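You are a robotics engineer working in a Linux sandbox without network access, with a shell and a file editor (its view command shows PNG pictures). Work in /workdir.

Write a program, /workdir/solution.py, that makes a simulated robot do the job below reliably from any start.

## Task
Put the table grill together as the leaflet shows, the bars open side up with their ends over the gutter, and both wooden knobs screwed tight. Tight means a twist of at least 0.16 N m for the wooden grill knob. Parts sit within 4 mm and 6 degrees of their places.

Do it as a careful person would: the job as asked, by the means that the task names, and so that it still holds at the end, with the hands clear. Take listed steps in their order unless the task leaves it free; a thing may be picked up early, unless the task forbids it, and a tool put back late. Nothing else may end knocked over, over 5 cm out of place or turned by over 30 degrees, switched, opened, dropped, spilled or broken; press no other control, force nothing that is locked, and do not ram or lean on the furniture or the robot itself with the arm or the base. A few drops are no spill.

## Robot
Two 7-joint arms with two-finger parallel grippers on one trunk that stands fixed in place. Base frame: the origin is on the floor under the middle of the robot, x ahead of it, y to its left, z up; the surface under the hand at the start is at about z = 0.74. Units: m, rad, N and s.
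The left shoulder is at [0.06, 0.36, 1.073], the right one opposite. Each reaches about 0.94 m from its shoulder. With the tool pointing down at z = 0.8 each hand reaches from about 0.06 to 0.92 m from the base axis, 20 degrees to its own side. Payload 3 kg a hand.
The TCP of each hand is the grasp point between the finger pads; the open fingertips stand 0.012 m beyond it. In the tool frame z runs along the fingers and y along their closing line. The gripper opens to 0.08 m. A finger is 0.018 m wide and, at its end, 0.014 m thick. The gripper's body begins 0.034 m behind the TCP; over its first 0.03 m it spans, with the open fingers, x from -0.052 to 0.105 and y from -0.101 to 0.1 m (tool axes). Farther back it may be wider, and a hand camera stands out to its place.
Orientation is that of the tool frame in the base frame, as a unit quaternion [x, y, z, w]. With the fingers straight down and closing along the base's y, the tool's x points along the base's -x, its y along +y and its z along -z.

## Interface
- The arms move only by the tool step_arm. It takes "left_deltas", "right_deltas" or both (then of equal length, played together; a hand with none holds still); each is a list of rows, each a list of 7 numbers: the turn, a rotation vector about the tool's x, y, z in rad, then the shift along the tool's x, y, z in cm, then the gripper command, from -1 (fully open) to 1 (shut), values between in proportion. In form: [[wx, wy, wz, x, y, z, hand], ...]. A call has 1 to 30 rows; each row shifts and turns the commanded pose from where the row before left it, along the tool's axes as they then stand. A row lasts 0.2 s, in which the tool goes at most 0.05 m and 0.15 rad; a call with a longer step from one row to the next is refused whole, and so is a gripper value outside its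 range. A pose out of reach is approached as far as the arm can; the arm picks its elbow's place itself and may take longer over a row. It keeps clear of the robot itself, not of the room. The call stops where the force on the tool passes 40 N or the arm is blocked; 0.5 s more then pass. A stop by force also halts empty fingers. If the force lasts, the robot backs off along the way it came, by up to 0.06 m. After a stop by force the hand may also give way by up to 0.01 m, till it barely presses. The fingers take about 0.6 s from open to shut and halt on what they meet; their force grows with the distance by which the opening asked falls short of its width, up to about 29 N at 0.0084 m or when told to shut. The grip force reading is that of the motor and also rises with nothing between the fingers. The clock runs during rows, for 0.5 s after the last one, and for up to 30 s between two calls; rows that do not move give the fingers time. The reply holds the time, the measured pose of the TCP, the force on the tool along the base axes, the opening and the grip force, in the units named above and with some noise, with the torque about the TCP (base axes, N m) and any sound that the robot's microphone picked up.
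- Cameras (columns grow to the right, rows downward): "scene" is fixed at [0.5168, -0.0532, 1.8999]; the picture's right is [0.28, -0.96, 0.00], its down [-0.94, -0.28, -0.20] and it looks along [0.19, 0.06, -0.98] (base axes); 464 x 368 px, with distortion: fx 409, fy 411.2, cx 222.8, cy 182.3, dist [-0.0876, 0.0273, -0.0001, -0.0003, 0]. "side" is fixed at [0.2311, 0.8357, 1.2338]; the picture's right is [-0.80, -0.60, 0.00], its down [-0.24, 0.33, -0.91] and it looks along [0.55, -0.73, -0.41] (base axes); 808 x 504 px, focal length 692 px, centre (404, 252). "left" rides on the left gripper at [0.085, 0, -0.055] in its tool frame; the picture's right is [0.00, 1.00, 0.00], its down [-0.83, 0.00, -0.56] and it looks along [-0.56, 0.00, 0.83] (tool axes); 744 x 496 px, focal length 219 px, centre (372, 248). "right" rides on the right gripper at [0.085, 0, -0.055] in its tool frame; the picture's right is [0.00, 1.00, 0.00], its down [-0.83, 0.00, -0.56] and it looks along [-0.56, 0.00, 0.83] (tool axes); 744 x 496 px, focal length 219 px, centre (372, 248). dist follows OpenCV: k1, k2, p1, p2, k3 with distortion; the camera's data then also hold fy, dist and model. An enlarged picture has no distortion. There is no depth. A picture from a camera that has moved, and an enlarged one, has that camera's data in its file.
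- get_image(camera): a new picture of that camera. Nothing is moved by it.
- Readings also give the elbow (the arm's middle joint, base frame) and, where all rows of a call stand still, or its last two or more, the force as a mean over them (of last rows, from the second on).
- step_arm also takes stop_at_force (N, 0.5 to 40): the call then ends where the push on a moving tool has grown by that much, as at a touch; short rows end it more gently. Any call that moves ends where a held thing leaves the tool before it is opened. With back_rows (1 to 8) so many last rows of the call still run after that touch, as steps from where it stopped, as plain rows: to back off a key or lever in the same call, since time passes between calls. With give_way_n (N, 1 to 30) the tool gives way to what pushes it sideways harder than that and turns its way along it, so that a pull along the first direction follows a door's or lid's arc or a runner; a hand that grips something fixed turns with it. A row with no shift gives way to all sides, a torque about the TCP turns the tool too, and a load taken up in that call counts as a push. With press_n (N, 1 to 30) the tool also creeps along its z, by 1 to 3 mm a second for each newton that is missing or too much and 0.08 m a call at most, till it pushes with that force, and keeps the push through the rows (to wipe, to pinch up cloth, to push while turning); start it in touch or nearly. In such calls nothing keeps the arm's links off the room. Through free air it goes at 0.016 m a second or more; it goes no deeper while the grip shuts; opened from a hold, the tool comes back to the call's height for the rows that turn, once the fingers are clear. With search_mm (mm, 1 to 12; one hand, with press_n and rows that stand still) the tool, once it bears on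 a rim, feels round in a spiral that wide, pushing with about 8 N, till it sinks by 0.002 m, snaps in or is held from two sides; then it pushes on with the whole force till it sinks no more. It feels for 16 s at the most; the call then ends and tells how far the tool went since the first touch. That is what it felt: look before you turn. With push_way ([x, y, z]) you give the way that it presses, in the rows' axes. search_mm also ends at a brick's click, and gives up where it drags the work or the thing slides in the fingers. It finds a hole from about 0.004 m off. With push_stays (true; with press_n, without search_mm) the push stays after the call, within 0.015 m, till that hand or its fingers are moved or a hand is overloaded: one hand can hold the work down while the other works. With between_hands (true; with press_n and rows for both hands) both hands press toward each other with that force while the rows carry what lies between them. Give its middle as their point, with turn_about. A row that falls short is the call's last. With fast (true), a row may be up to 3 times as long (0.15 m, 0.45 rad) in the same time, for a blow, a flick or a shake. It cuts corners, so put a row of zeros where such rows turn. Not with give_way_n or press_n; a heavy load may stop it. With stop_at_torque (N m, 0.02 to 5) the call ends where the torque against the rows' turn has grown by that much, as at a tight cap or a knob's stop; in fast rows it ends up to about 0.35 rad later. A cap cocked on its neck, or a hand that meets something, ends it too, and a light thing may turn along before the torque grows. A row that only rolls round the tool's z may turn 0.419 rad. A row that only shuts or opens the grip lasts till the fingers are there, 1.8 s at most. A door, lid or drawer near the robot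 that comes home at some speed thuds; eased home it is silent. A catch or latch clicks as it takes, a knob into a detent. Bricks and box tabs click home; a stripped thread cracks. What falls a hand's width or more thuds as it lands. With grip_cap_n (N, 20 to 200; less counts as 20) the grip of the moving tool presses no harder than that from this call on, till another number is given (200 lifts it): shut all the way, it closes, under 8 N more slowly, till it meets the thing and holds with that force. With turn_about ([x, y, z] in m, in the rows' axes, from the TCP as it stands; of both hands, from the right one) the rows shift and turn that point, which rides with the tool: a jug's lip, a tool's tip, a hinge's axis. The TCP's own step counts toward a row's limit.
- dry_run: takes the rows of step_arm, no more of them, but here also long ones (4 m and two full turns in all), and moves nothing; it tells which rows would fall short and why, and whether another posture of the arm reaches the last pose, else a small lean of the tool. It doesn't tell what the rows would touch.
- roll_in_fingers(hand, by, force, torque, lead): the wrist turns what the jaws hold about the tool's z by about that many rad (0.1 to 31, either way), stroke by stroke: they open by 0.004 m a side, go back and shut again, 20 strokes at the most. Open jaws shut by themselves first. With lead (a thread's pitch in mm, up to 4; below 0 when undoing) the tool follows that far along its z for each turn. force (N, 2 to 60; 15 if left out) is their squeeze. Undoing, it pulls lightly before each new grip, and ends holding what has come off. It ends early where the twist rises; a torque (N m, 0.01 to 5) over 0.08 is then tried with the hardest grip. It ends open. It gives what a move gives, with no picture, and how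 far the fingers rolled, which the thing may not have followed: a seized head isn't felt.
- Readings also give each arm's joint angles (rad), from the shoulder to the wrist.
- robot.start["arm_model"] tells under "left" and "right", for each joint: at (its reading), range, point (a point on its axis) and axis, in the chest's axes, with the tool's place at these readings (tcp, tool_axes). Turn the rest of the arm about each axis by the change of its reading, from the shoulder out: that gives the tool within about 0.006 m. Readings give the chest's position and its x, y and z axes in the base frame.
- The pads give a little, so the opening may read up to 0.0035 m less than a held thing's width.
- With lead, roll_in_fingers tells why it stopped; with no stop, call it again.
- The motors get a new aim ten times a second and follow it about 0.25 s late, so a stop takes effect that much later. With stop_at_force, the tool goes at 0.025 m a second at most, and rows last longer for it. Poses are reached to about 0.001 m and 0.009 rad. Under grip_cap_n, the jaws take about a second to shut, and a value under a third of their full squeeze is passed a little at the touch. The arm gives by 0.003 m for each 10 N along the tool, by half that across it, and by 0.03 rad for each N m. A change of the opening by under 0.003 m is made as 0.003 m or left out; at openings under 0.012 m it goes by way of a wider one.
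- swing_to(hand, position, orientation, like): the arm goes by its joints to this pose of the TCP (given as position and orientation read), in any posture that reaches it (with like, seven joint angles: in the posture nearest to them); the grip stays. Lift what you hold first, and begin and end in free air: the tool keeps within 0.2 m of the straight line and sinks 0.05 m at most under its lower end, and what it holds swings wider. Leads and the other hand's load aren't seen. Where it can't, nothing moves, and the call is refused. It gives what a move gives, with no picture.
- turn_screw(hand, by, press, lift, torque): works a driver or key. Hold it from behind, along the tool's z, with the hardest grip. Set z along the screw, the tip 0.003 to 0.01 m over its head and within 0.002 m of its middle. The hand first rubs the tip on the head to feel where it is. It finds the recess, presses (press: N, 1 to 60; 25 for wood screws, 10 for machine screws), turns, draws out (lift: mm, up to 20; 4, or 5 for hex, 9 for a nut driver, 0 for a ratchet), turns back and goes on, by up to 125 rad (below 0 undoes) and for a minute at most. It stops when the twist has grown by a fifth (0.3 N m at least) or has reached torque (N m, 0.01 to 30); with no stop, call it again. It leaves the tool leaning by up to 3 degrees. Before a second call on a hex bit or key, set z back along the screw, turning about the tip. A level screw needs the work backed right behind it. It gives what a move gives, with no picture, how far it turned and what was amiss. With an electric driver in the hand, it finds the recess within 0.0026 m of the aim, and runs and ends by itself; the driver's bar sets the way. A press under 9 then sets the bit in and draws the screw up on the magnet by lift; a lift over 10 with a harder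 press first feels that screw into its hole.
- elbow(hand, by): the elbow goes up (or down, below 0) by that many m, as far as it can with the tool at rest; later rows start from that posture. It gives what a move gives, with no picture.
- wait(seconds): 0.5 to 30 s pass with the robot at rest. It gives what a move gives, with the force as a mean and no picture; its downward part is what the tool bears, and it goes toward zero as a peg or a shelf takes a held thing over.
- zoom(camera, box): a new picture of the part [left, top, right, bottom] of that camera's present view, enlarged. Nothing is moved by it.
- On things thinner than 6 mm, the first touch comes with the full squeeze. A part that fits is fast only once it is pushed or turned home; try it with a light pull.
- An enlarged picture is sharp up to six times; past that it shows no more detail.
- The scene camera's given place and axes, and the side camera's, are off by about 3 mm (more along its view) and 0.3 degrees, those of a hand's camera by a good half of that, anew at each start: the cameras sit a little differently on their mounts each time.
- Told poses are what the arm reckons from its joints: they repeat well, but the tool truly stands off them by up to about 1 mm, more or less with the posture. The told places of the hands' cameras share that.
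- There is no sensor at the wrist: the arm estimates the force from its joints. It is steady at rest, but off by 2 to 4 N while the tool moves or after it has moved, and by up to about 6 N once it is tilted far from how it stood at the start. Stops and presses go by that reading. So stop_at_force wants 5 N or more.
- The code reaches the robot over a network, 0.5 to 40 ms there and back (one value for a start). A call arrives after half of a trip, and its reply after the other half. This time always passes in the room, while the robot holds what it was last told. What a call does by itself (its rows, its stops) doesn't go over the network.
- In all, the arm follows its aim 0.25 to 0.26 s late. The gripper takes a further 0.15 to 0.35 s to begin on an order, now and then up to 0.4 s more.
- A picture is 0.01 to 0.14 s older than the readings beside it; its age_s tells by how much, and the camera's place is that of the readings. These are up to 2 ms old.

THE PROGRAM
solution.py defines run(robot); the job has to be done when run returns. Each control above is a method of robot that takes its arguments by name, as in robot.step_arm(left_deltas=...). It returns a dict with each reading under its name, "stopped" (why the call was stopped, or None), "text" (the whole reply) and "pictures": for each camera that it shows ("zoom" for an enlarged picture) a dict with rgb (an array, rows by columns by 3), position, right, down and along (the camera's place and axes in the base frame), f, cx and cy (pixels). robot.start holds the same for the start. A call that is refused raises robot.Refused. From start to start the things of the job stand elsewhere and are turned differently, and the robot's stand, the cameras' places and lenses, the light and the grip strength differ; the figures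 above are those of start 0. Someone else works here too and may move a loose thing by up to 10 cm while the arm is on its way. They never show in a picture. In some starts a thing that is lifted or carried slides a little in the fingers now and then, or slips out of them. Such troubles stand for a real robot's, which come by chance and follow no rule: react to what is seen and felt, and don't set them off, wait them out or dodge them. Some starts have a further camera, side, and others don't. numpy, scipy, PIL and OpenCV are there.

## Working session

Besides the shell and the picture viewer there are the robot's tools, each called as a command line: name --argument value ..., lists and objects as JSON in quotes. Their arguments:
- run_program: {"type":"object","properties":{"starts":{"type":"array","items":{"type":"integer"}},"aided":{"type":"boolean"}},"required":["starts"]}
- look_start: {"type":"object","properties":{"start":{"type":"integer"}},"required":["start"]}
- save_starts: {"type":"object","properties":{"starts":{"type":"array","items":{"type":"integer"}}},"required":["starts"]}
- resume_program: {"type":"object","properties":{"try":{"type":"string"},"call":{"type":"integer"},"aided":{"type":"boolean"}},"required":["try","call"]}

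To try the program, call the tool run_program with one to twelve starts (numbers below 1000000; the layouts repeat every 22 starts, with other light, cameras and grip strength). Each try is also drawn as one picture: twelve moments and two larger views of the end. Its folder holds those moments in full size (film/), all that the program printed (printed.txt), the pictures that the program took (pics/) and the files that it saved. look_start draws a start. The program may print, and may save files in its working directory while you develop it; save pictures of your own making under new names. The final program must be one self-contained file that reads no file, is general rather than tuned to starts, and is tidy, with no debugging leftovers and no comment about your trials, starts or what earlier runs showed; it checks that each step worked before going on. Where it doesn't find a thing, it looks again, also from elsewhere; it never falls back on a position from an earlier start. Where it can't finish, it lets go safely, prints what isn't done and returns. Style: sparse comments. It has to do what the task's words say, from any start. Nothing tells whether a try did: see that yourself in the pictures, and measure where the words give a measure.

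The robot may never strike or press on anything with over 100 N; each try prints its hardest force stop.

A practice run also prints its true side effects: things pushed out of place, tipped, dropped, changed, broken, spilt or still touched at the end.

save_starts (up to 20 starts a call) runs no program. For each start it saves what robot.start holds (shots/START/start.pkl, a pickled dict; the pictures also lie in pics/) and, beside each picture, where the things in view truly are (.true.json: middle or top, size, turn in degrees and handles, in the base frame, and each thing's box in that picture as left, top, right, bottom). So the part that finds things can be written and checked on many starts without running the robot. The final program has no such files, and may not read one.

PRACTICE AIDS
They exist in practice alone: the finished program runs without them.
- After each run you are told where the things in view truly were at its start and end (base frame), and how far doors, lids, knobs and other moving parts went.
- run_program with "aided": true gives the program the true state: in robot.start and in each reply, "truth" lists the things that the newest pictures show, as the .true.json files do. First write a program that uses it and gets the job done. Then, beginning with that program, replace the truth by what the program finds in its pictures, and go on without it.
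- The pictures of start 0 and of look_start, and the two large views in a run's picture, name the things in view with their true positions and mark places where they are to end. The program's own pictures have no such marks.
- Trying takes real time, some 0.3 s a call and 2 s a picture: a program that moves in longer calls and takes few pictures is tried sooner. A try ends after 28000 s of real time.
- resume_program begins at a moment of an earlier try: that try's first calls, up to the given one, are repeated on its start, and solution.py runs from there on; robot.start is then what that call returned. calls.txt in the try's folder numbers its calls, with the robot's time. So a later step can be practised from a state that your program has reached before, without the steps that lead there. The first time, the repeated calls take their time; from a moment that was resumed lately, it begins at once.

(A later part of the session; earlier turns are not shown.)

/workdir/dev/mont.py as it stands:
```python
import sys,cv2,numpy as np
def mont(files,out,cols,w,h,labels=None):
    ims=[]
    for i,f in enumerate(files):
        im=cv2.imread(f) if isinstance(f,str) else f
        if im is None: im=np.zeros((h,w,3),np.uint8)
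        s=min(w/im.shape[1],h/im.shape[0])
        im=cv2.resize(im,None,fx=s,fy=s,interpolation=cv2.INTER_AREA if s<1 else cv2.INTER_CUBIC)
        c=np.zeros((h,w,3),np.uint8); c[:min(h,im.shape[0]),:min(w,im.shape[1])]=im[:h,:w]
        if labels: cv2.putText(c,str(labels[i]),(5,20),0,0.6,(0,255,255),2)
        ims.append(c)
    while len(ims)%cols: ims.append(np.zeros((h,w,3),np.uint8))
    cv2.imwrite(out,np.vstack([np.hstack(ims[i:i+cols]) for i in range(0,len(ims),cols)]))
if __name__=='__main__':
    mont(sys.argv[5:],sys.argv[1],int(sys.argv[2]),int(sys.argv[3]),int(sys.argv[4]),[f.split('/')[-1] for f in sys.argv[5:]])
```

View /workdir/out/m1.png

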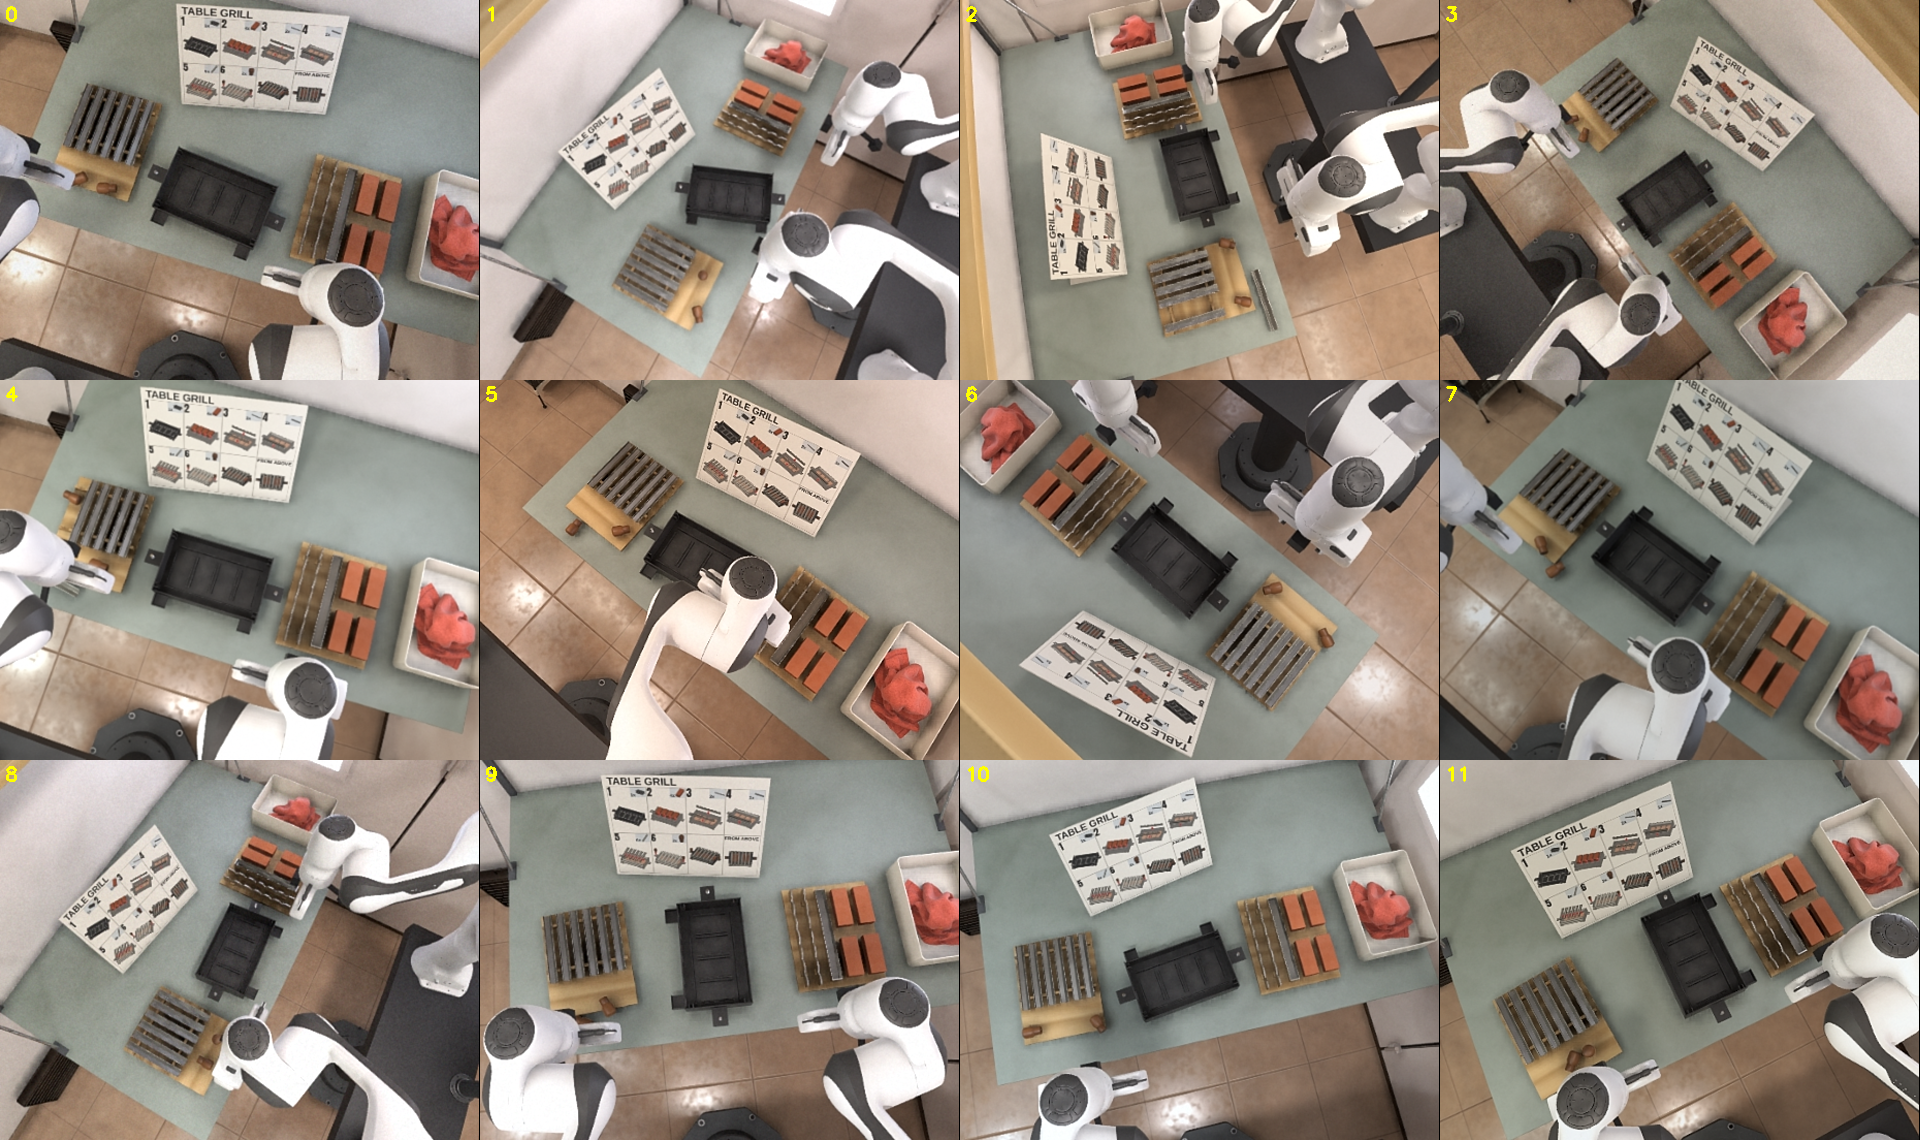

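View /workdir/out/m2.png

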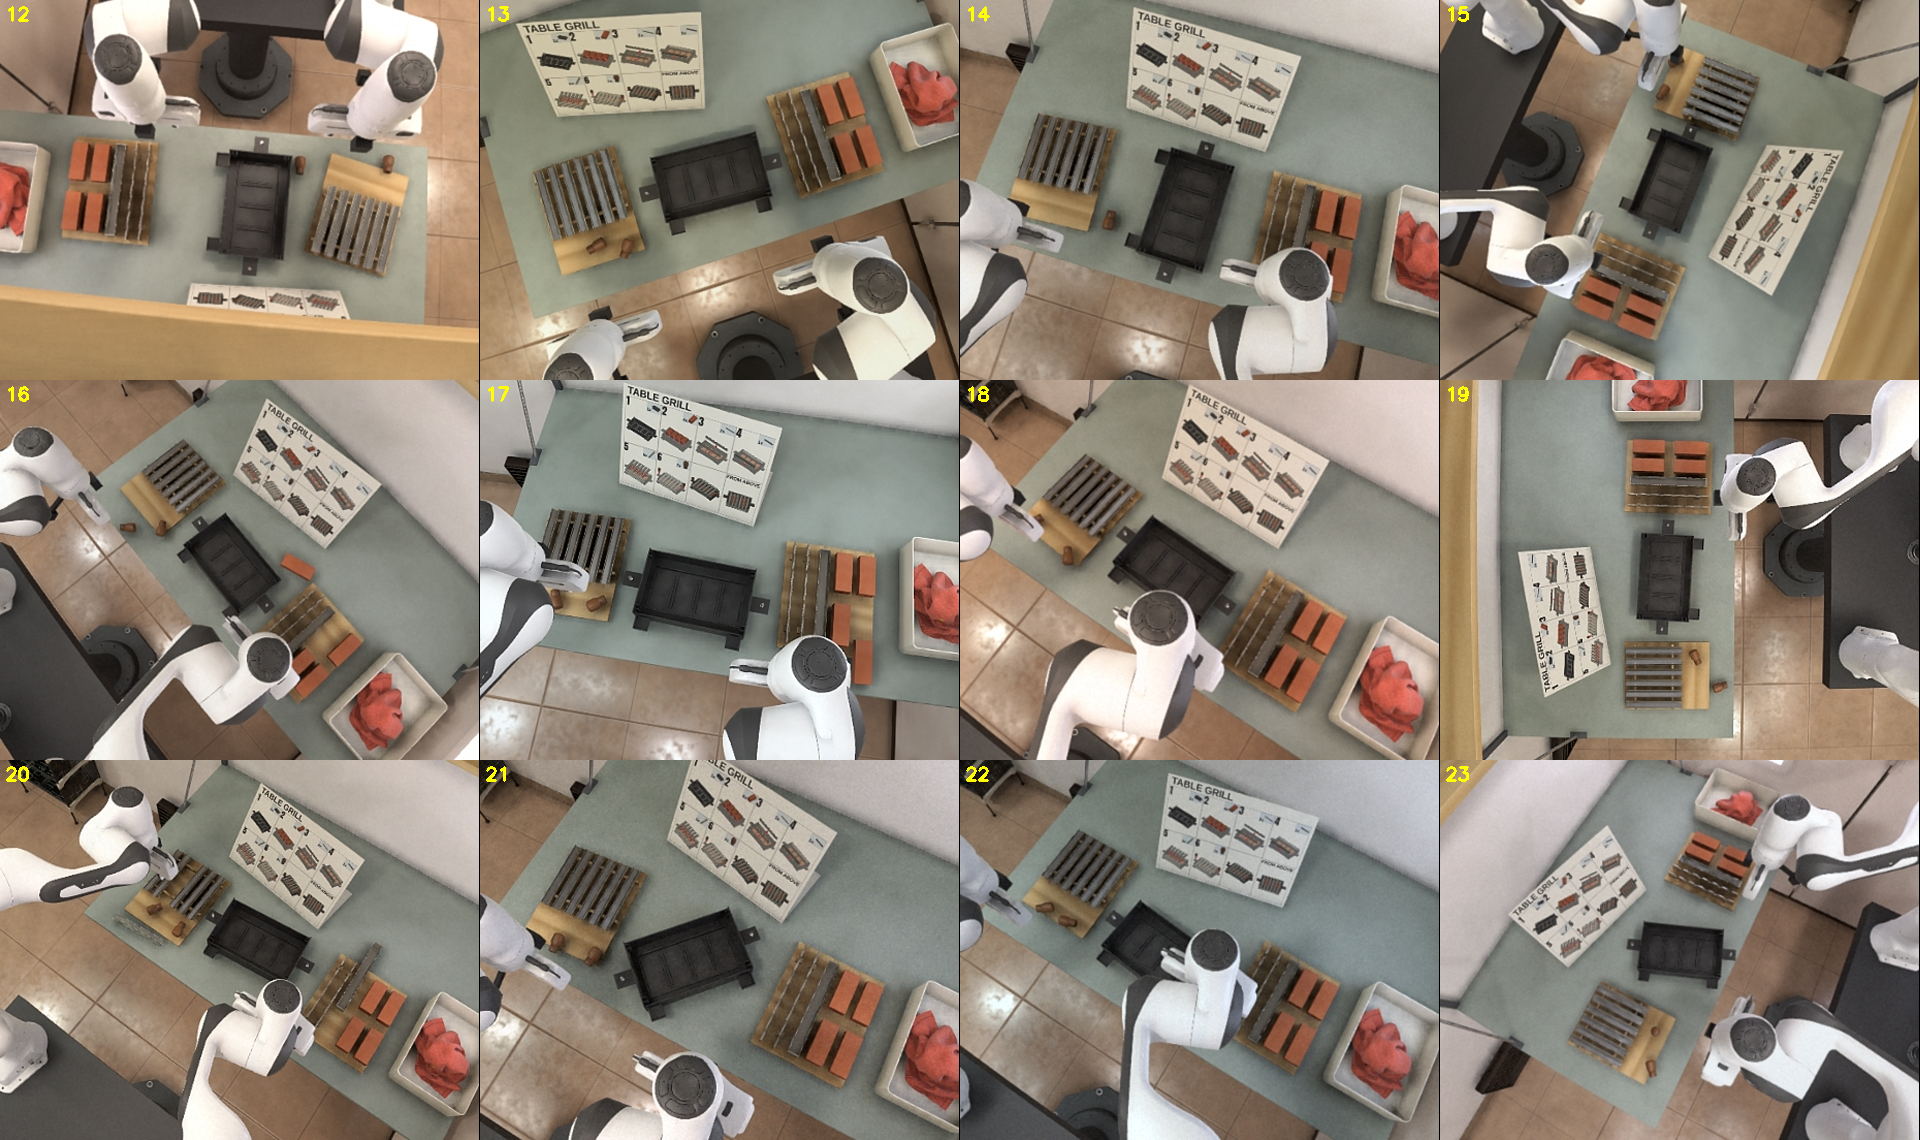

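```bash
cd /workdir; cat > dev/summ2.py <<'E'
import json,pickle,numpy as np
for s in range(26):
    st=pickle.load(open(f'shots/{s}/start.pkl','rb'))
    seen={}
    for c in st['pictures']:
        t=json.load(open(f'shots/{s}/pics/000_{c}.true.json'))
        for th in t['things']:
            seen[(th['name'],tuple(th['centre']))]=th
    print('== ',s,len(seen),'side' in st['pictures'],st['left_position'],st['right_position'])
    by={}
    for k,th in sorted(seen.items()):
        by.setdefault(th['name'].split()[-1],[]).append('(%d,%d,%d|%d%s)'%(*(np.array(th['centre'])*1000),th['yaw'],' t%d'%th['tilt'] if th['tilt'] else ''))
    print('  ',' '.join(k+':'+''.join(v) for k,v in by.items()))
E
python3 dev/summ2.py
```

```text
==  0 16 True [0.5871, 0.3775, 1.1038] [0.5284, -0.2052, 1.0943]
   brick:(678,-412,763|-90)(678,-348,763|-90)(822,-413,763|-90)(822,-349,763|-90) gutter:(751,-294,762|0) bar:(815,305,766|-90)(815,343,766|-90)(815,381,766|-90)(815,419,766|-90)(815,457,766|-90)(816,495,766|-90) bearer:(751,-246,766|0)(751,-209,766|0) body:(674,47,781|-96) knob:(637,344,767|-73 t90)(637,431,767|129 t90)
==  1 16 True [0.5607, 0.2537, 1.0891] [0.537, -0.1298, 1.0545]
   brick:(728,-408,763|-90)(728,-344,763|-90)(872,-408,763|-90)(872,-344,763|-90) gutter:(800,-290,762|0) bar:(852,492,766|-89)(853,454,766|-89)(854,416,766|-89)(855,378,766|-89)(856,302,766|-89)(856,340,766|-89) bearer:(800,-242,766|0)(800,-205,766|0) body:(746,74,781|-159) knob:(660,456,767|132 t90)(702,344,777|-179)
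==  2 16 True [0.5253, 0.3466, 1.1055] [0.6198, -0.1118, 1.0247]
   brick:(678,-358,763|-90)(678,-294,763|-90)(822,-358,763|-90)(822,-294,763|-90) gutter:(750,-240,762|0) bar:(581,536,748|-178)(813,535,766|-89)(814,459,766|-89)(815,383,766|-89)(815,421,766|-89)(816,345,766|-89) bearer:(750,-192,766|0)(750,-155,766|0) body:(675,76,781|-90) knob:(648,333,767|150 t90)(652,520,767|-26 t90)
==  3 16 True [0.5875, 0.1777, 1.0498] [0.5319, -0.305, 1.047]
   brick:(678,-508,763|-90)(678,-444,763|-90)(822,-508,763|-90)(822,-444,763|-90) gutter:(750,-390,762|0) bar:(806,388,766|-86)(808,350,766|-86)(811,312,766|-86)(814,275,766|-86)(817,237,766|-86)(819,199,766|-86) bearer:(750,-342,766|0)(750,-305,766|0) body:(719,-138,781|-3) knob:(623,320,767|49 t90)(625,240,767|-61 t90)
==  4 16 True [0.5791, 0.1194, 1.0815] [0.5028, -0.344, 1.0674]
   brick:(678,-558,763|-90)(678,-494,763|-90)(822,-558,763|-90)(822,-494,763|-90) gutter:(750,-440,762|0) bar:(585,327,748|170)(799,256,766|-89)(799,294,766|-89)(800,180,766|-89)(800,218,766|-89)(801,142,766|-89) bearer:(750,-392,766|0)(750,-355,766|0) body:(703,-124,781|-90) knob:(659,196,767|-90 t90)(828,345,767|79 t90)
==  5 16 True [0.3812, 0.6306, 1.011] [0.6075, -0.2555, 1.0753]
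   brick:(678,-508,763|-90)(678,-444,763|-90)(822,-508,763|-90)(822,-444,763|-90) gutter:(750,-390,762|0) bar:(795,190,766|-90)(795,228,766|-90)(795,266,766|-90)(795,304,766|-90)(795,342,766|-90)(795,380,766|-90) bearer:(750,-342,766|0)(750,-305,766|0) body:(701,-61,781|-82) knob:(566,329,756|3 t90)(647,203,767|-40 t90)
==  6 16 True [0.5587, 0.2977, 1.1012] [0.6208, -0.1405, 1.0604]
   brick:(678,-358,763|-90)(678,-294,763|-90)(822,-358,763|-90)(822,-294,763|-90) gutter:(750,-240,762|0) bar:(769,344,766|-90)(769,382,766|-90)(769,420,766|-90)(769,458,766|-90)(769,496,766|-90)(769,534,766|-90) bearer:(750,-192,766|0)(750,-155,766|0) body:(721,84,781|-91) knob:(614,347,767|-36 t90)(624,546,767|-115 t90)
==  7 16 True [0.5806, 0.2745, 1.1058] [0.5725, -0.1911, 1.0276]
   brick:(728,-408,763|-90)(728,-344,763|-90)(872,-408,763|-90)(872,-344,763|-90) gutter:(800,-290,762|0) bar:(834,301,766|-91)(834,339,766|-91)(835,377,766|-91)(836,415,766|-91)(837,453,766|-91)(837,491,766|-91) bearer:(800,-242,766|0)(800,-205,766|0) body:(803,36,781|88) knob:(626,263,756|-109 t90)(657,339,767|-123 t90)
==  8 16 True [0.5488, 0.2309, 1.0041] [0.5734, -0.2132, 1.0351]
   brick:(678,-508,763|-90)(678,-444,763|-90)(822,-508,763|-90)(822,-444,763|-90) gutter:(750,-390,762|0) bar:(775,380,766|-89)(776,266,766|-89)(776,304,766|-89)(776,342,766|-89)(777,190,766|-89)(777,228,766|-89) bearer:(750,-342,766|0)(750,-305,766|0) body:(691,-61,781|-86) knob:(624,234,777|-179)(624,313,767|1 t90)
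==  9 16 True [0.5313, 0.2889, 1.0443] [0.5056, -0.2479, 1.0319]
   brick:(678,-458,763|-90)(678,-394,763|-90)(822,-458,763|-90)(822,-394,763|-90) gutter:(750,-340,762|0) bar:(805,436,766|-86)(808,398,766|-86)(811,360,766|-86)(813,322,766|-86)(816,284,766|-86)(819,246,766|-86) bearer:(750,-292,766|0)(750,-255,766|0) body:(727,4,781|178) knob:(590,358,756|61 t90)(625,287,767|-179 t90)
==  10 16 True [0.4972, 0.2041, 1.101] [0.3724, -0.6404, 1.0063]
   brick:(728,-458,763|-90)(728,-394,763|-90)(872,-458,763|-90)(872,-394,763|-90) gutter:(800,-340,762|0) bar:(848,253,766|-91)(849,291,766|-91)(849,329,766|-91)(850,367,766|-91)(850,405,766|-91)(851,443,766|-91) bearer:(800,-292,766|0)(800,-255,766|0) body:(767,-14,781|97) knob:(670,247,767|-155 t90)(687,439,767|-90 t90)
==  11 16 True [0.5129, 0.1363, 1.0274] [0.5258, -0.3402, 1.056]
   brick:(681,-496,763|-89)(683,-560,763|-89)(825,-492,763|-89)(827,-556,763|-89) gutter:(752,-440,762|1) bar:(763,344,766|-84)(767,307,766|-84)(771,269,766|-84)(776,231,766|-84)(780,193,766|-84)(784,155,766|-84) bearer:(750,-355,766|1)(751,-392,766|1) body:(740,-181,781|-1) knob:(623,235,767|137 t90)(627,184,777|-174)
==  12 16 True [0.6115, 0.2279, 1.1078] [0.619, -0.1849, 1.0949]
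   brick:(655,-460,763|-90)(655,-396,763|-90)(799,-460,763|-90)(799,-396,763|-90) gutter:(727,-342,762|0) bar:(756,256,766|-102)(764,293,766|-102)(772,330,766|-102)(780,367,766|-102)(788,404,766|-102)(796,442,766|-102) bearer:(726,-294,766|0)(726,-257,766|0) body:(738,41,781|-1) knob:(581,439,760|108 t101)(608,180,756|92 t90)
==  13 16 True [0.5263, 0.2194, 1.0556] [0.5283, -0.2043, 1.0899]
   brick:(728,-508,763|-90)(728,-444,763|-90)(872,-508,763|-90)(872,-444,763|-90) gutter:(800,-390,762|0) bar:(845,190,766|-90)(845,228,766|-90)(845,266,766|-90)(845,304,766|-90)(845,342,766|-90)(845,380,766|-90) bearer:(800,-342,766|0)(800,-305,766|0) body:(760,-64,781|-94) knob:(669,209,767|143 t90)(699,285,767|102 t90)
==  14 16 True [0.5843, 0.3072, 1.0309] [0.6256, -0.1983, 1.0108]
   brick:(728,-408,763|-90)(728,-344,763|-90)(872,-408,763|-90)(872,-344,763|-90) gutter:(800,-290,762|0) bar:(833,484,766|-87)(835,446,766|-87)(837,408,766|-87)(839,370,766|-87)(841,332,766|-87)(844,294,766|-87) bearer:(800,-242,766|0)(800,-205,766|0) body:(770,33,781|178) knob:(641,475,767|28 t90)(694,209,756|-86 t90)
==  15 16 True [0.6253, 0.3003, 1.0538] [0.6325, -0.2134, 1.0234]
   brick:(678,-408,763|-90)(678,-344,763|-90)(822,-408,763|-90)(822,-344,763|-90) gutter:(750,-290,762|0) bar:(795,290,766|-90)(795,328,766|-90)(795,366,766|-90)(795,404,766|-90)(795,442,766|-90)(795,480,766|-90) bearer:(750,-242,766|0)(750,-205,766|0) body:(734,52,781|-90) knob:(613,322,767|-102 t90)(613,439,767|44 t90)
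==  16 16 True [0.515, 0.2171, 1.0325] [0.589, -0.3638, 1.0456]
   brick:(678,-558,763|-90)(678,-494,763|-90)(822,-558,763|-90)(896,-263,752|-161) gutter:(750,-440,762|0) bar:(805,342,766|-89)(806,266,766|-89)(806,304,766|-89)(807,228,766|-89)(808,152,766|-89)(808,190,766|-89) bearer:(750,-392,766|0)(750,-355,766|0) body:(712,-117,781|-92) knob:(546,222,756|48 t90)(631,137,767|61 t90)
==  17 16 True [0.6481, 0.2628, 1.0834] [0.5362, -0.2134, 1.0502]
   brick:(640,-457,762|-86 t10)(728,-394,763|-90)(872,-458,763|-90)(872,-394,763|-90) gutter:(800,-340,762|0) bar:(845,240,766|-90)(845,278,766|-90)(845,316,766|-90)(845,354,766|-90)(845,392,766|-90)(845,430,766|-90) bearer:(800,-292,766|0)(800,-255,766|0) body:(733,-7,781|-93) knob:(685,361,767|23 t90)(691,250,767|-53 t90)
==  18 16 True [0.6172, 0.3047, 1.0074] [0.561, -0.1736, 1.0923]
   brick:(728,-458,763|-90)(728,-394,763|-90)(872,-458,763|-90)(872,-394,763|-90) gutter:(800,-340,762|0) bar:(851,241,766|-95)(854,279,766|-95)(857,317,766|-95)(860,354,766|-95)(863,392,766|-95)(866,430,766|-95) bearer:(800,-292,766|0)(800,-255,766|0) body:(771,-20,781|-93) knob:(665,264,767|37 t90)(696,418,767|-19 t90)
==  19 16 True [0.3222, 0.6885, 1.02] [0.5795, -0.117, 1.0846]
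   brick:(667,-355,763|-92)(670,-291,763|-92)(811,-360,763|-92)(813,-297,763|-92) gutter:(743,-240,762|-2) bar:(795,340,766|-90)(795,378,766|-90)(795,416,766|-90)(795,454,766|-90)(795,492,766|-90)(795,530,766|-90) bearer:(745,-192,766|-2)(747,-155,766|-2) body:(738,88,781|-94) knob:(562,473,756|110 t90)(650,364,767|115 t90)
==  20 16 True [0.646, 0.2637, 1.0926] [0.4696, -0.2556, 1.069]
   brick:(670,-515,763|-90)(670,-451,763|-90)(814,-515,763|-90)(814,-451,763|-90) gutter:(852,-380,762|-179) bar:(568,315,748|4)(795,190,766|-90)(795,228,766|-90)(795,266,766|-90)(795,342,766|-90)(795,380,766|-90) bearer:(743,-349,766|0)(743,-312,766|0) body:(735,-53,781|-85) knob:(645,196,767|6 t90)(657,311,767|-30 t90)
==  21 16 True [0.5374, 0.1759, 1.0127] [0.4834, -0.2311, 1.067]
   brick:(728,-508,763|-90)(728,-444,763|-90)(872,-508,763|-90)(872,-444,763|-90) gutter:(800,-390,762|0) bar:(813,390,766|-86)(816,352,766|-86)(819,314,766|-86)(822,276,766|-86)(825,238,766|-86)(827,200,766|-86) bearer:(800,-342,766|0)(800,-305,766|0) body:(746,-63,781|-42) knob:(635,288,767|-171 t90)(650,180,767|178 t90)
==  22 16 True [0.5369, 0.3548, 1.0542] [0.6212, -0.1329, 1.0338]
   brick:(678,-412,763|-90)(678,-348,763|-90)(822,-413,763|-90)(822,-349,763|-90) gutter:(751,-294,762|0) bar:(815,305,766|-90)(815,343,766|-90)(815,381,766|-90)(815,419,766|-90)(815,457,766|-90)(816,495,766|-90) bearer:(751,-246,766|0)(751,-209,766|0) body:(674,47,781|-96) knob:(637,344,767|-73 t90)(637,431,767|129 t90)
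==  23 16 True [0.5305, 0.2874, 1.0666] [0.6293, -0.1664, 1.0564]
   brick:(728,-408,763|-90)(728,-344,763|-90)(872,-408,763|-90)(872,-344,763|-90) gutter:(800,-290,762|0) bar:(852,493,766|-89)(853,455,766|-89)(854,417,766|-89)(855,341,766|-89)(855,379,766|-89)(856,303,766|-89) bearer:(800,-242,766|0)(800,-205,766|0) body:(746,74,781|-159) knob:(660,456,767|132 t90)(702,344,777|-179)
==  24 16 True [0.3235, 0.687, 1.0259] [0.6092, -0.1574, 1.0854]
   brick:(678,-358,763|-90)(678,-294,763|-90)(822,-358,763|-90)(822,-294,763|-90) gutter:(750,-240,762|0) bar:(581,536,748|-178)(813,535,766|-89)(814,459,766|-89)(815,383,766|-89)(815,421,766|-89)(816,345,766|-89) bearer:(750,-192,766|0)(750,-155,766|0) body:(675,76,781|-90) knob:(648,333,767|150 t90)(652,520,767|-26 t90)
==  25 16 True [0.5326, 0.1339, 1.0064] [0.4945, -0.2057, 1.0919]
   brick:(678,-508,763|-90)(678,-444,763|-90)(822,-508,763|-90)(822,-444,763|-90) gutter:(750,-390,762|0) bar:(806,388,766|-86)(808,350,766|-86)(811,312,766|-86)(814,275,766|-86)(817,237,766|-86)(819,199,766|-86) bearer:(750,-342,766|0)(750,-305,766|0) body:(719,-138,781|-3) knob:(623,320,767|49 t90)(625,240,767|-61 t90)
```

```bash
cd /workdir; cat > solution.py <<'E'
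import numpy as np, cv2
from scipy.spatial.transform import Rotation as R

def run(robot):
    for box in ([170,0,340,110],[175,20,255,80],[245,25,335,85],[175,60,255,110],[245,60,335,115],[135,135,285,260],[275,140,395,275],[50,75,165,200]):
        r=robot.zoom(camera='scene',box=box)
        print({k:(v if k!='rgb' else v.shape) for k,v in r['pictures']['zoom'].items()})
    for box in ([355,205,605,370],[360,255,480,335],[470,205,605,290],[450,290,560,365],[440,170,660,270],[90,300,360,460],[290,365,410,475]):
        r=robot.zoom(camera='side',box=box)
    print(r['text'])
    print(r.keys())
    print([a for a in dir(robot) if not a.startswith('_')])
E
```

```text
(no output)
```

run_program --starts '[0]'

```text
start 0: the program ran to its end; ended at 1 s after 15 calls; force stops 0; side effects: none; picture: runs/003_start0/film.png
truly, at the start (base frame, m): table grill body middle [0.674, 0.047, 0.781], turned -96.0 degrees; grill bar middle [0.816, 0.495, 0.766], turned -90.0 degrees; grill bar middle [0.815, 0.457, 0.766], turned -90.0 degrees; grill bar middle [0.815, 0.419, 0.766], turned -90.0 degrees; grill bar middle [0.815, 0.381, 0.766], turned -90.0 degrees; grill bar middle [0.815, 0.343, 0.766], turned -90.0 degrees; grill bar middle [0.815, 0.305, 0.766], turned -90.0 degrees; notched bearer middle [0.751, -0.209, 0.766], turned 0.0 degrees; notched bearer middle [0.751, -0.246, 0.766], turned 0.0 degrees; grease gutter middle [0.751, -0.294, 0.762], turned 0.0 degrees; fire brick middle [0.678, -0.348, 0.763], turned -90.0 degrees; fire brick middle [0.678, -0.412, 0.763], turned -90.0 degrees; fire brick middle [0.822, -0.349, 0.763], turned -90.0 degrees; fire brick middle [0.822, -0.413, 0.763], turned -90.0 degrees; wooden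 grill knob middle [0.637, 0.431, 0.767], turned 129.0 degrees; wooden grill knob middle [0.637, 0.344, 0.767], turned -73.0 degrees
truly, at the end (base frame, m): table grill body middle [0.674, 0.047, 0.781], turned -96.0 degrees; grill bar middle [0.816, 0.495, 0.766], turned -90.0 degrees; grill bar middle [0.815, 0.457, 0.766], turned -90.0 degrees; grill bar middle [0.815, 0.419, 0.766], turned -90.0 degrees; grill bar middle [0.815, 0.381, 0.766], turned -90.0 degrees; grill bar middle [0.815, 0.343, 0.766], turned -90.0 degrees; grill bar middle [0.815, 0.305, 0.766], turned -90.0 degrees; notched bearer middle [0.751, -0.209, 0.766], turned 0.0 degrees; notched bearer middle [0.751, -0.246, 0.766], turned 0.0 degrees; grease gutter middle [0.751, -0.294, 0.762], turned 0.0 degrees; fire brick middle [0.678, -0.348, 0.763], turned -90.0 degrees; fire brick middle [0.678, -0.412, 0.763], turned -90.0 degrees; fire brick middle [0.822, -0.349, 0.763], turned -90.0 degrees; fire brick middle [0.822, -0.413, 0.763], turned -90.0 degrees; wooden grill knob middle [0.637, 0.431, 0.767], turned 129.0 degrees; wooden grill knob middle [0.637, 0.344, 0.767], turned -73.0 degrees
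{'position': array([ 0.5168, -0.0532,  1.8999]), 'right': array([ 0.2833, -0.959 ,  0.    ]), 'down': array([-0.9398, -0.2776, -0.1994]), 'along': array([ 0.1912,  0.0565, -0.9799]), 'f': 1092.3, 'cx': 143.5, 'cy': 531.1, 'age_s': 0.027, 'rgb': (374, 464, 3)}
{'position': array([ 0.5168, -0.0532,  1.8999]), 'right': array([ 0.2833, -0.959 ,  0.    ]), 'down': array([-0.9398, -0.2776, -0.1994]), 'along': array([ 0.1912,  0.0565, -0.9799]), 'f': 2340.4, 'cx': 277.1, 'cy': 948.0, 'age_s': 0.047, 'rgb': (374, 464, 3)}
{'position': array([ 0.5168, -0.0532,  1.8999]), 'right': array([ 0.2833, -0.959 ,  0.    ]), 'down': array([-0.9398, -0.2776, -0.1994]), 'along': array([ 0.1912,  0.0565, -0.9799]), 'f': 2062.1, 'cx': -112.6, 'cy': 833.9, 'age_s': 0.043, 'rgb': (374, 464, 3)}
{'position': array([ 0.5168, -0.0532,  1.8999]), 'right': array([ 0.2833, -0.959 ,  0.    ]), 'down': array([-0.9398, -0.2776, -0.1994]), 'along': array([ 0.1912,  0.0565, -0.9799]), 'f': 2353.2, 'cx': 277.1, 'cy': 747.2, 'age_s': 0.04, 'rgb': (374, 464, 3)}
{'position': array([ 0.5168, -0.0532,  1.8999]), 'right': array([ 0.2833, -0.959 ,  0.    ]), 'down': array([-0.9398, -0.2776, -0.1994]), 'along': array([ 0.1912,  0.0565, -0.9799]), 'f': 2072.0, 'cx': -112.7, 'cy': 669.3, 'age_s': 0.036, 'rgb': (374, 464, 3)}
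{'position': array([ 0.5168, -0.0532,  1.8999]), 'right': array([ 0.2833, -0.959 ,  0.    ]), 'down': array([-0.9398, -0.2776, -0.1994]), 'along': array([ 0.1912,  0.0565, -0.9799]), 'f': 1221.9, 'cx': 270.5, 'cy': 141.2, 'age_s': 0.023, 'rgb': (374, 464, 3)}
{'position': array([ 0.5168, -0.0532,  1.8999]), 'right': array([ 0.2833, -0.959 ,  0.    ]), 'down': array([-0.9398, -0.2776, -0.1994]), 'along': array([ 0.1912,  0.0565, -0.9799]), 'f': 1117.1, 'cx': -79.4, 'cy': 116.8, 'age_s': 0.053, 'rgb': (374, 464, 3)}
{'position': array([ 0.5168, -0.0532,  1.8999]), 'right': array([ 0.2833, -0.959 ,  0.    ]), 'down': array([-0.9398, -0.2776, -0.1994]), 'along': array([ 0.1912,  0.0565, -0.9799]), 'f': 1204.9, 'cx': 576.9, 'cy': 320.9, 'age_s': 0.049, 'rgb': (374, 464, 3)}
4.58 times; it has an f, cx and cy of its own
dict_keys(['stopped', 'text', '4.58 times; it has an f, cx and cy of its own', 'pictures'])
['Refused', 'start']
```

```bash
cd /workdir; ls -R runs | head -70; cat runs/003_start0/calls.txt; python3 dev/mont.py out/m1.png 3 640 516 runs/003_start0/pics/00[1-8]_zoom.png; python3 dev/mont.py out/m2.png 2 808 504 runs/003_start0/pics/009_zoom.png runs/003_start0/pics/01*_zoom.png
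```

```text
runs:
003_start0

runs/003_start0:
calls.txt
film
film.png
pics
printed.txt
solution.py

runs/003_start0/film:
00_0s.png
01_0s.png
02_0s.png
03_0s.png
04_0s.png
05_0s.png
06_1s.png
07_1s.png
08_1s.png
09_1s.png
10_1s.png
11_1s.png

runs/003_start0/pics:
000_left.json
000_left.png
000_right.json
000_right.png
000_scene.json
000_scene.png
000_side.json
000_side.png
001_zoom.json
001_zoom.png
002_zoom.json
002_zoom.png
003_zoom.json
003_zoom.png
004_zoom.json
004_zoom.png
005_zoom.json
005_zoom.png
006_zoom.json
006_zoom.png
007_zoom.json
007_zoom.png
008_zoom.json
008_zoom.png
009_zoom.json
009_zoom.png
010_zoom.json
010_zoom.png
011_zoom.json
011_zoom.png
012_zoom.json
012_zoom.png
013_zoom.json
013_zoom.png
014_zoom.json
014_zoom.png
015_zoom.json
015_zoom.png
1 0.1 s zoom
2 0.1 s zoom
3 0.1 s zoom
4 0.2 s zoom
5 0.2 s zoom
6 0.2 s zoom
7 0.2 s zoom
8 0.3 s zoom
9 0.3 s zoom
10 0.3 s zoom
11 0.4 s zoom
12 0.4 s zoom
13 0.5 s zoom
14 0.5 s zoom
15 0.5 s zoom
```

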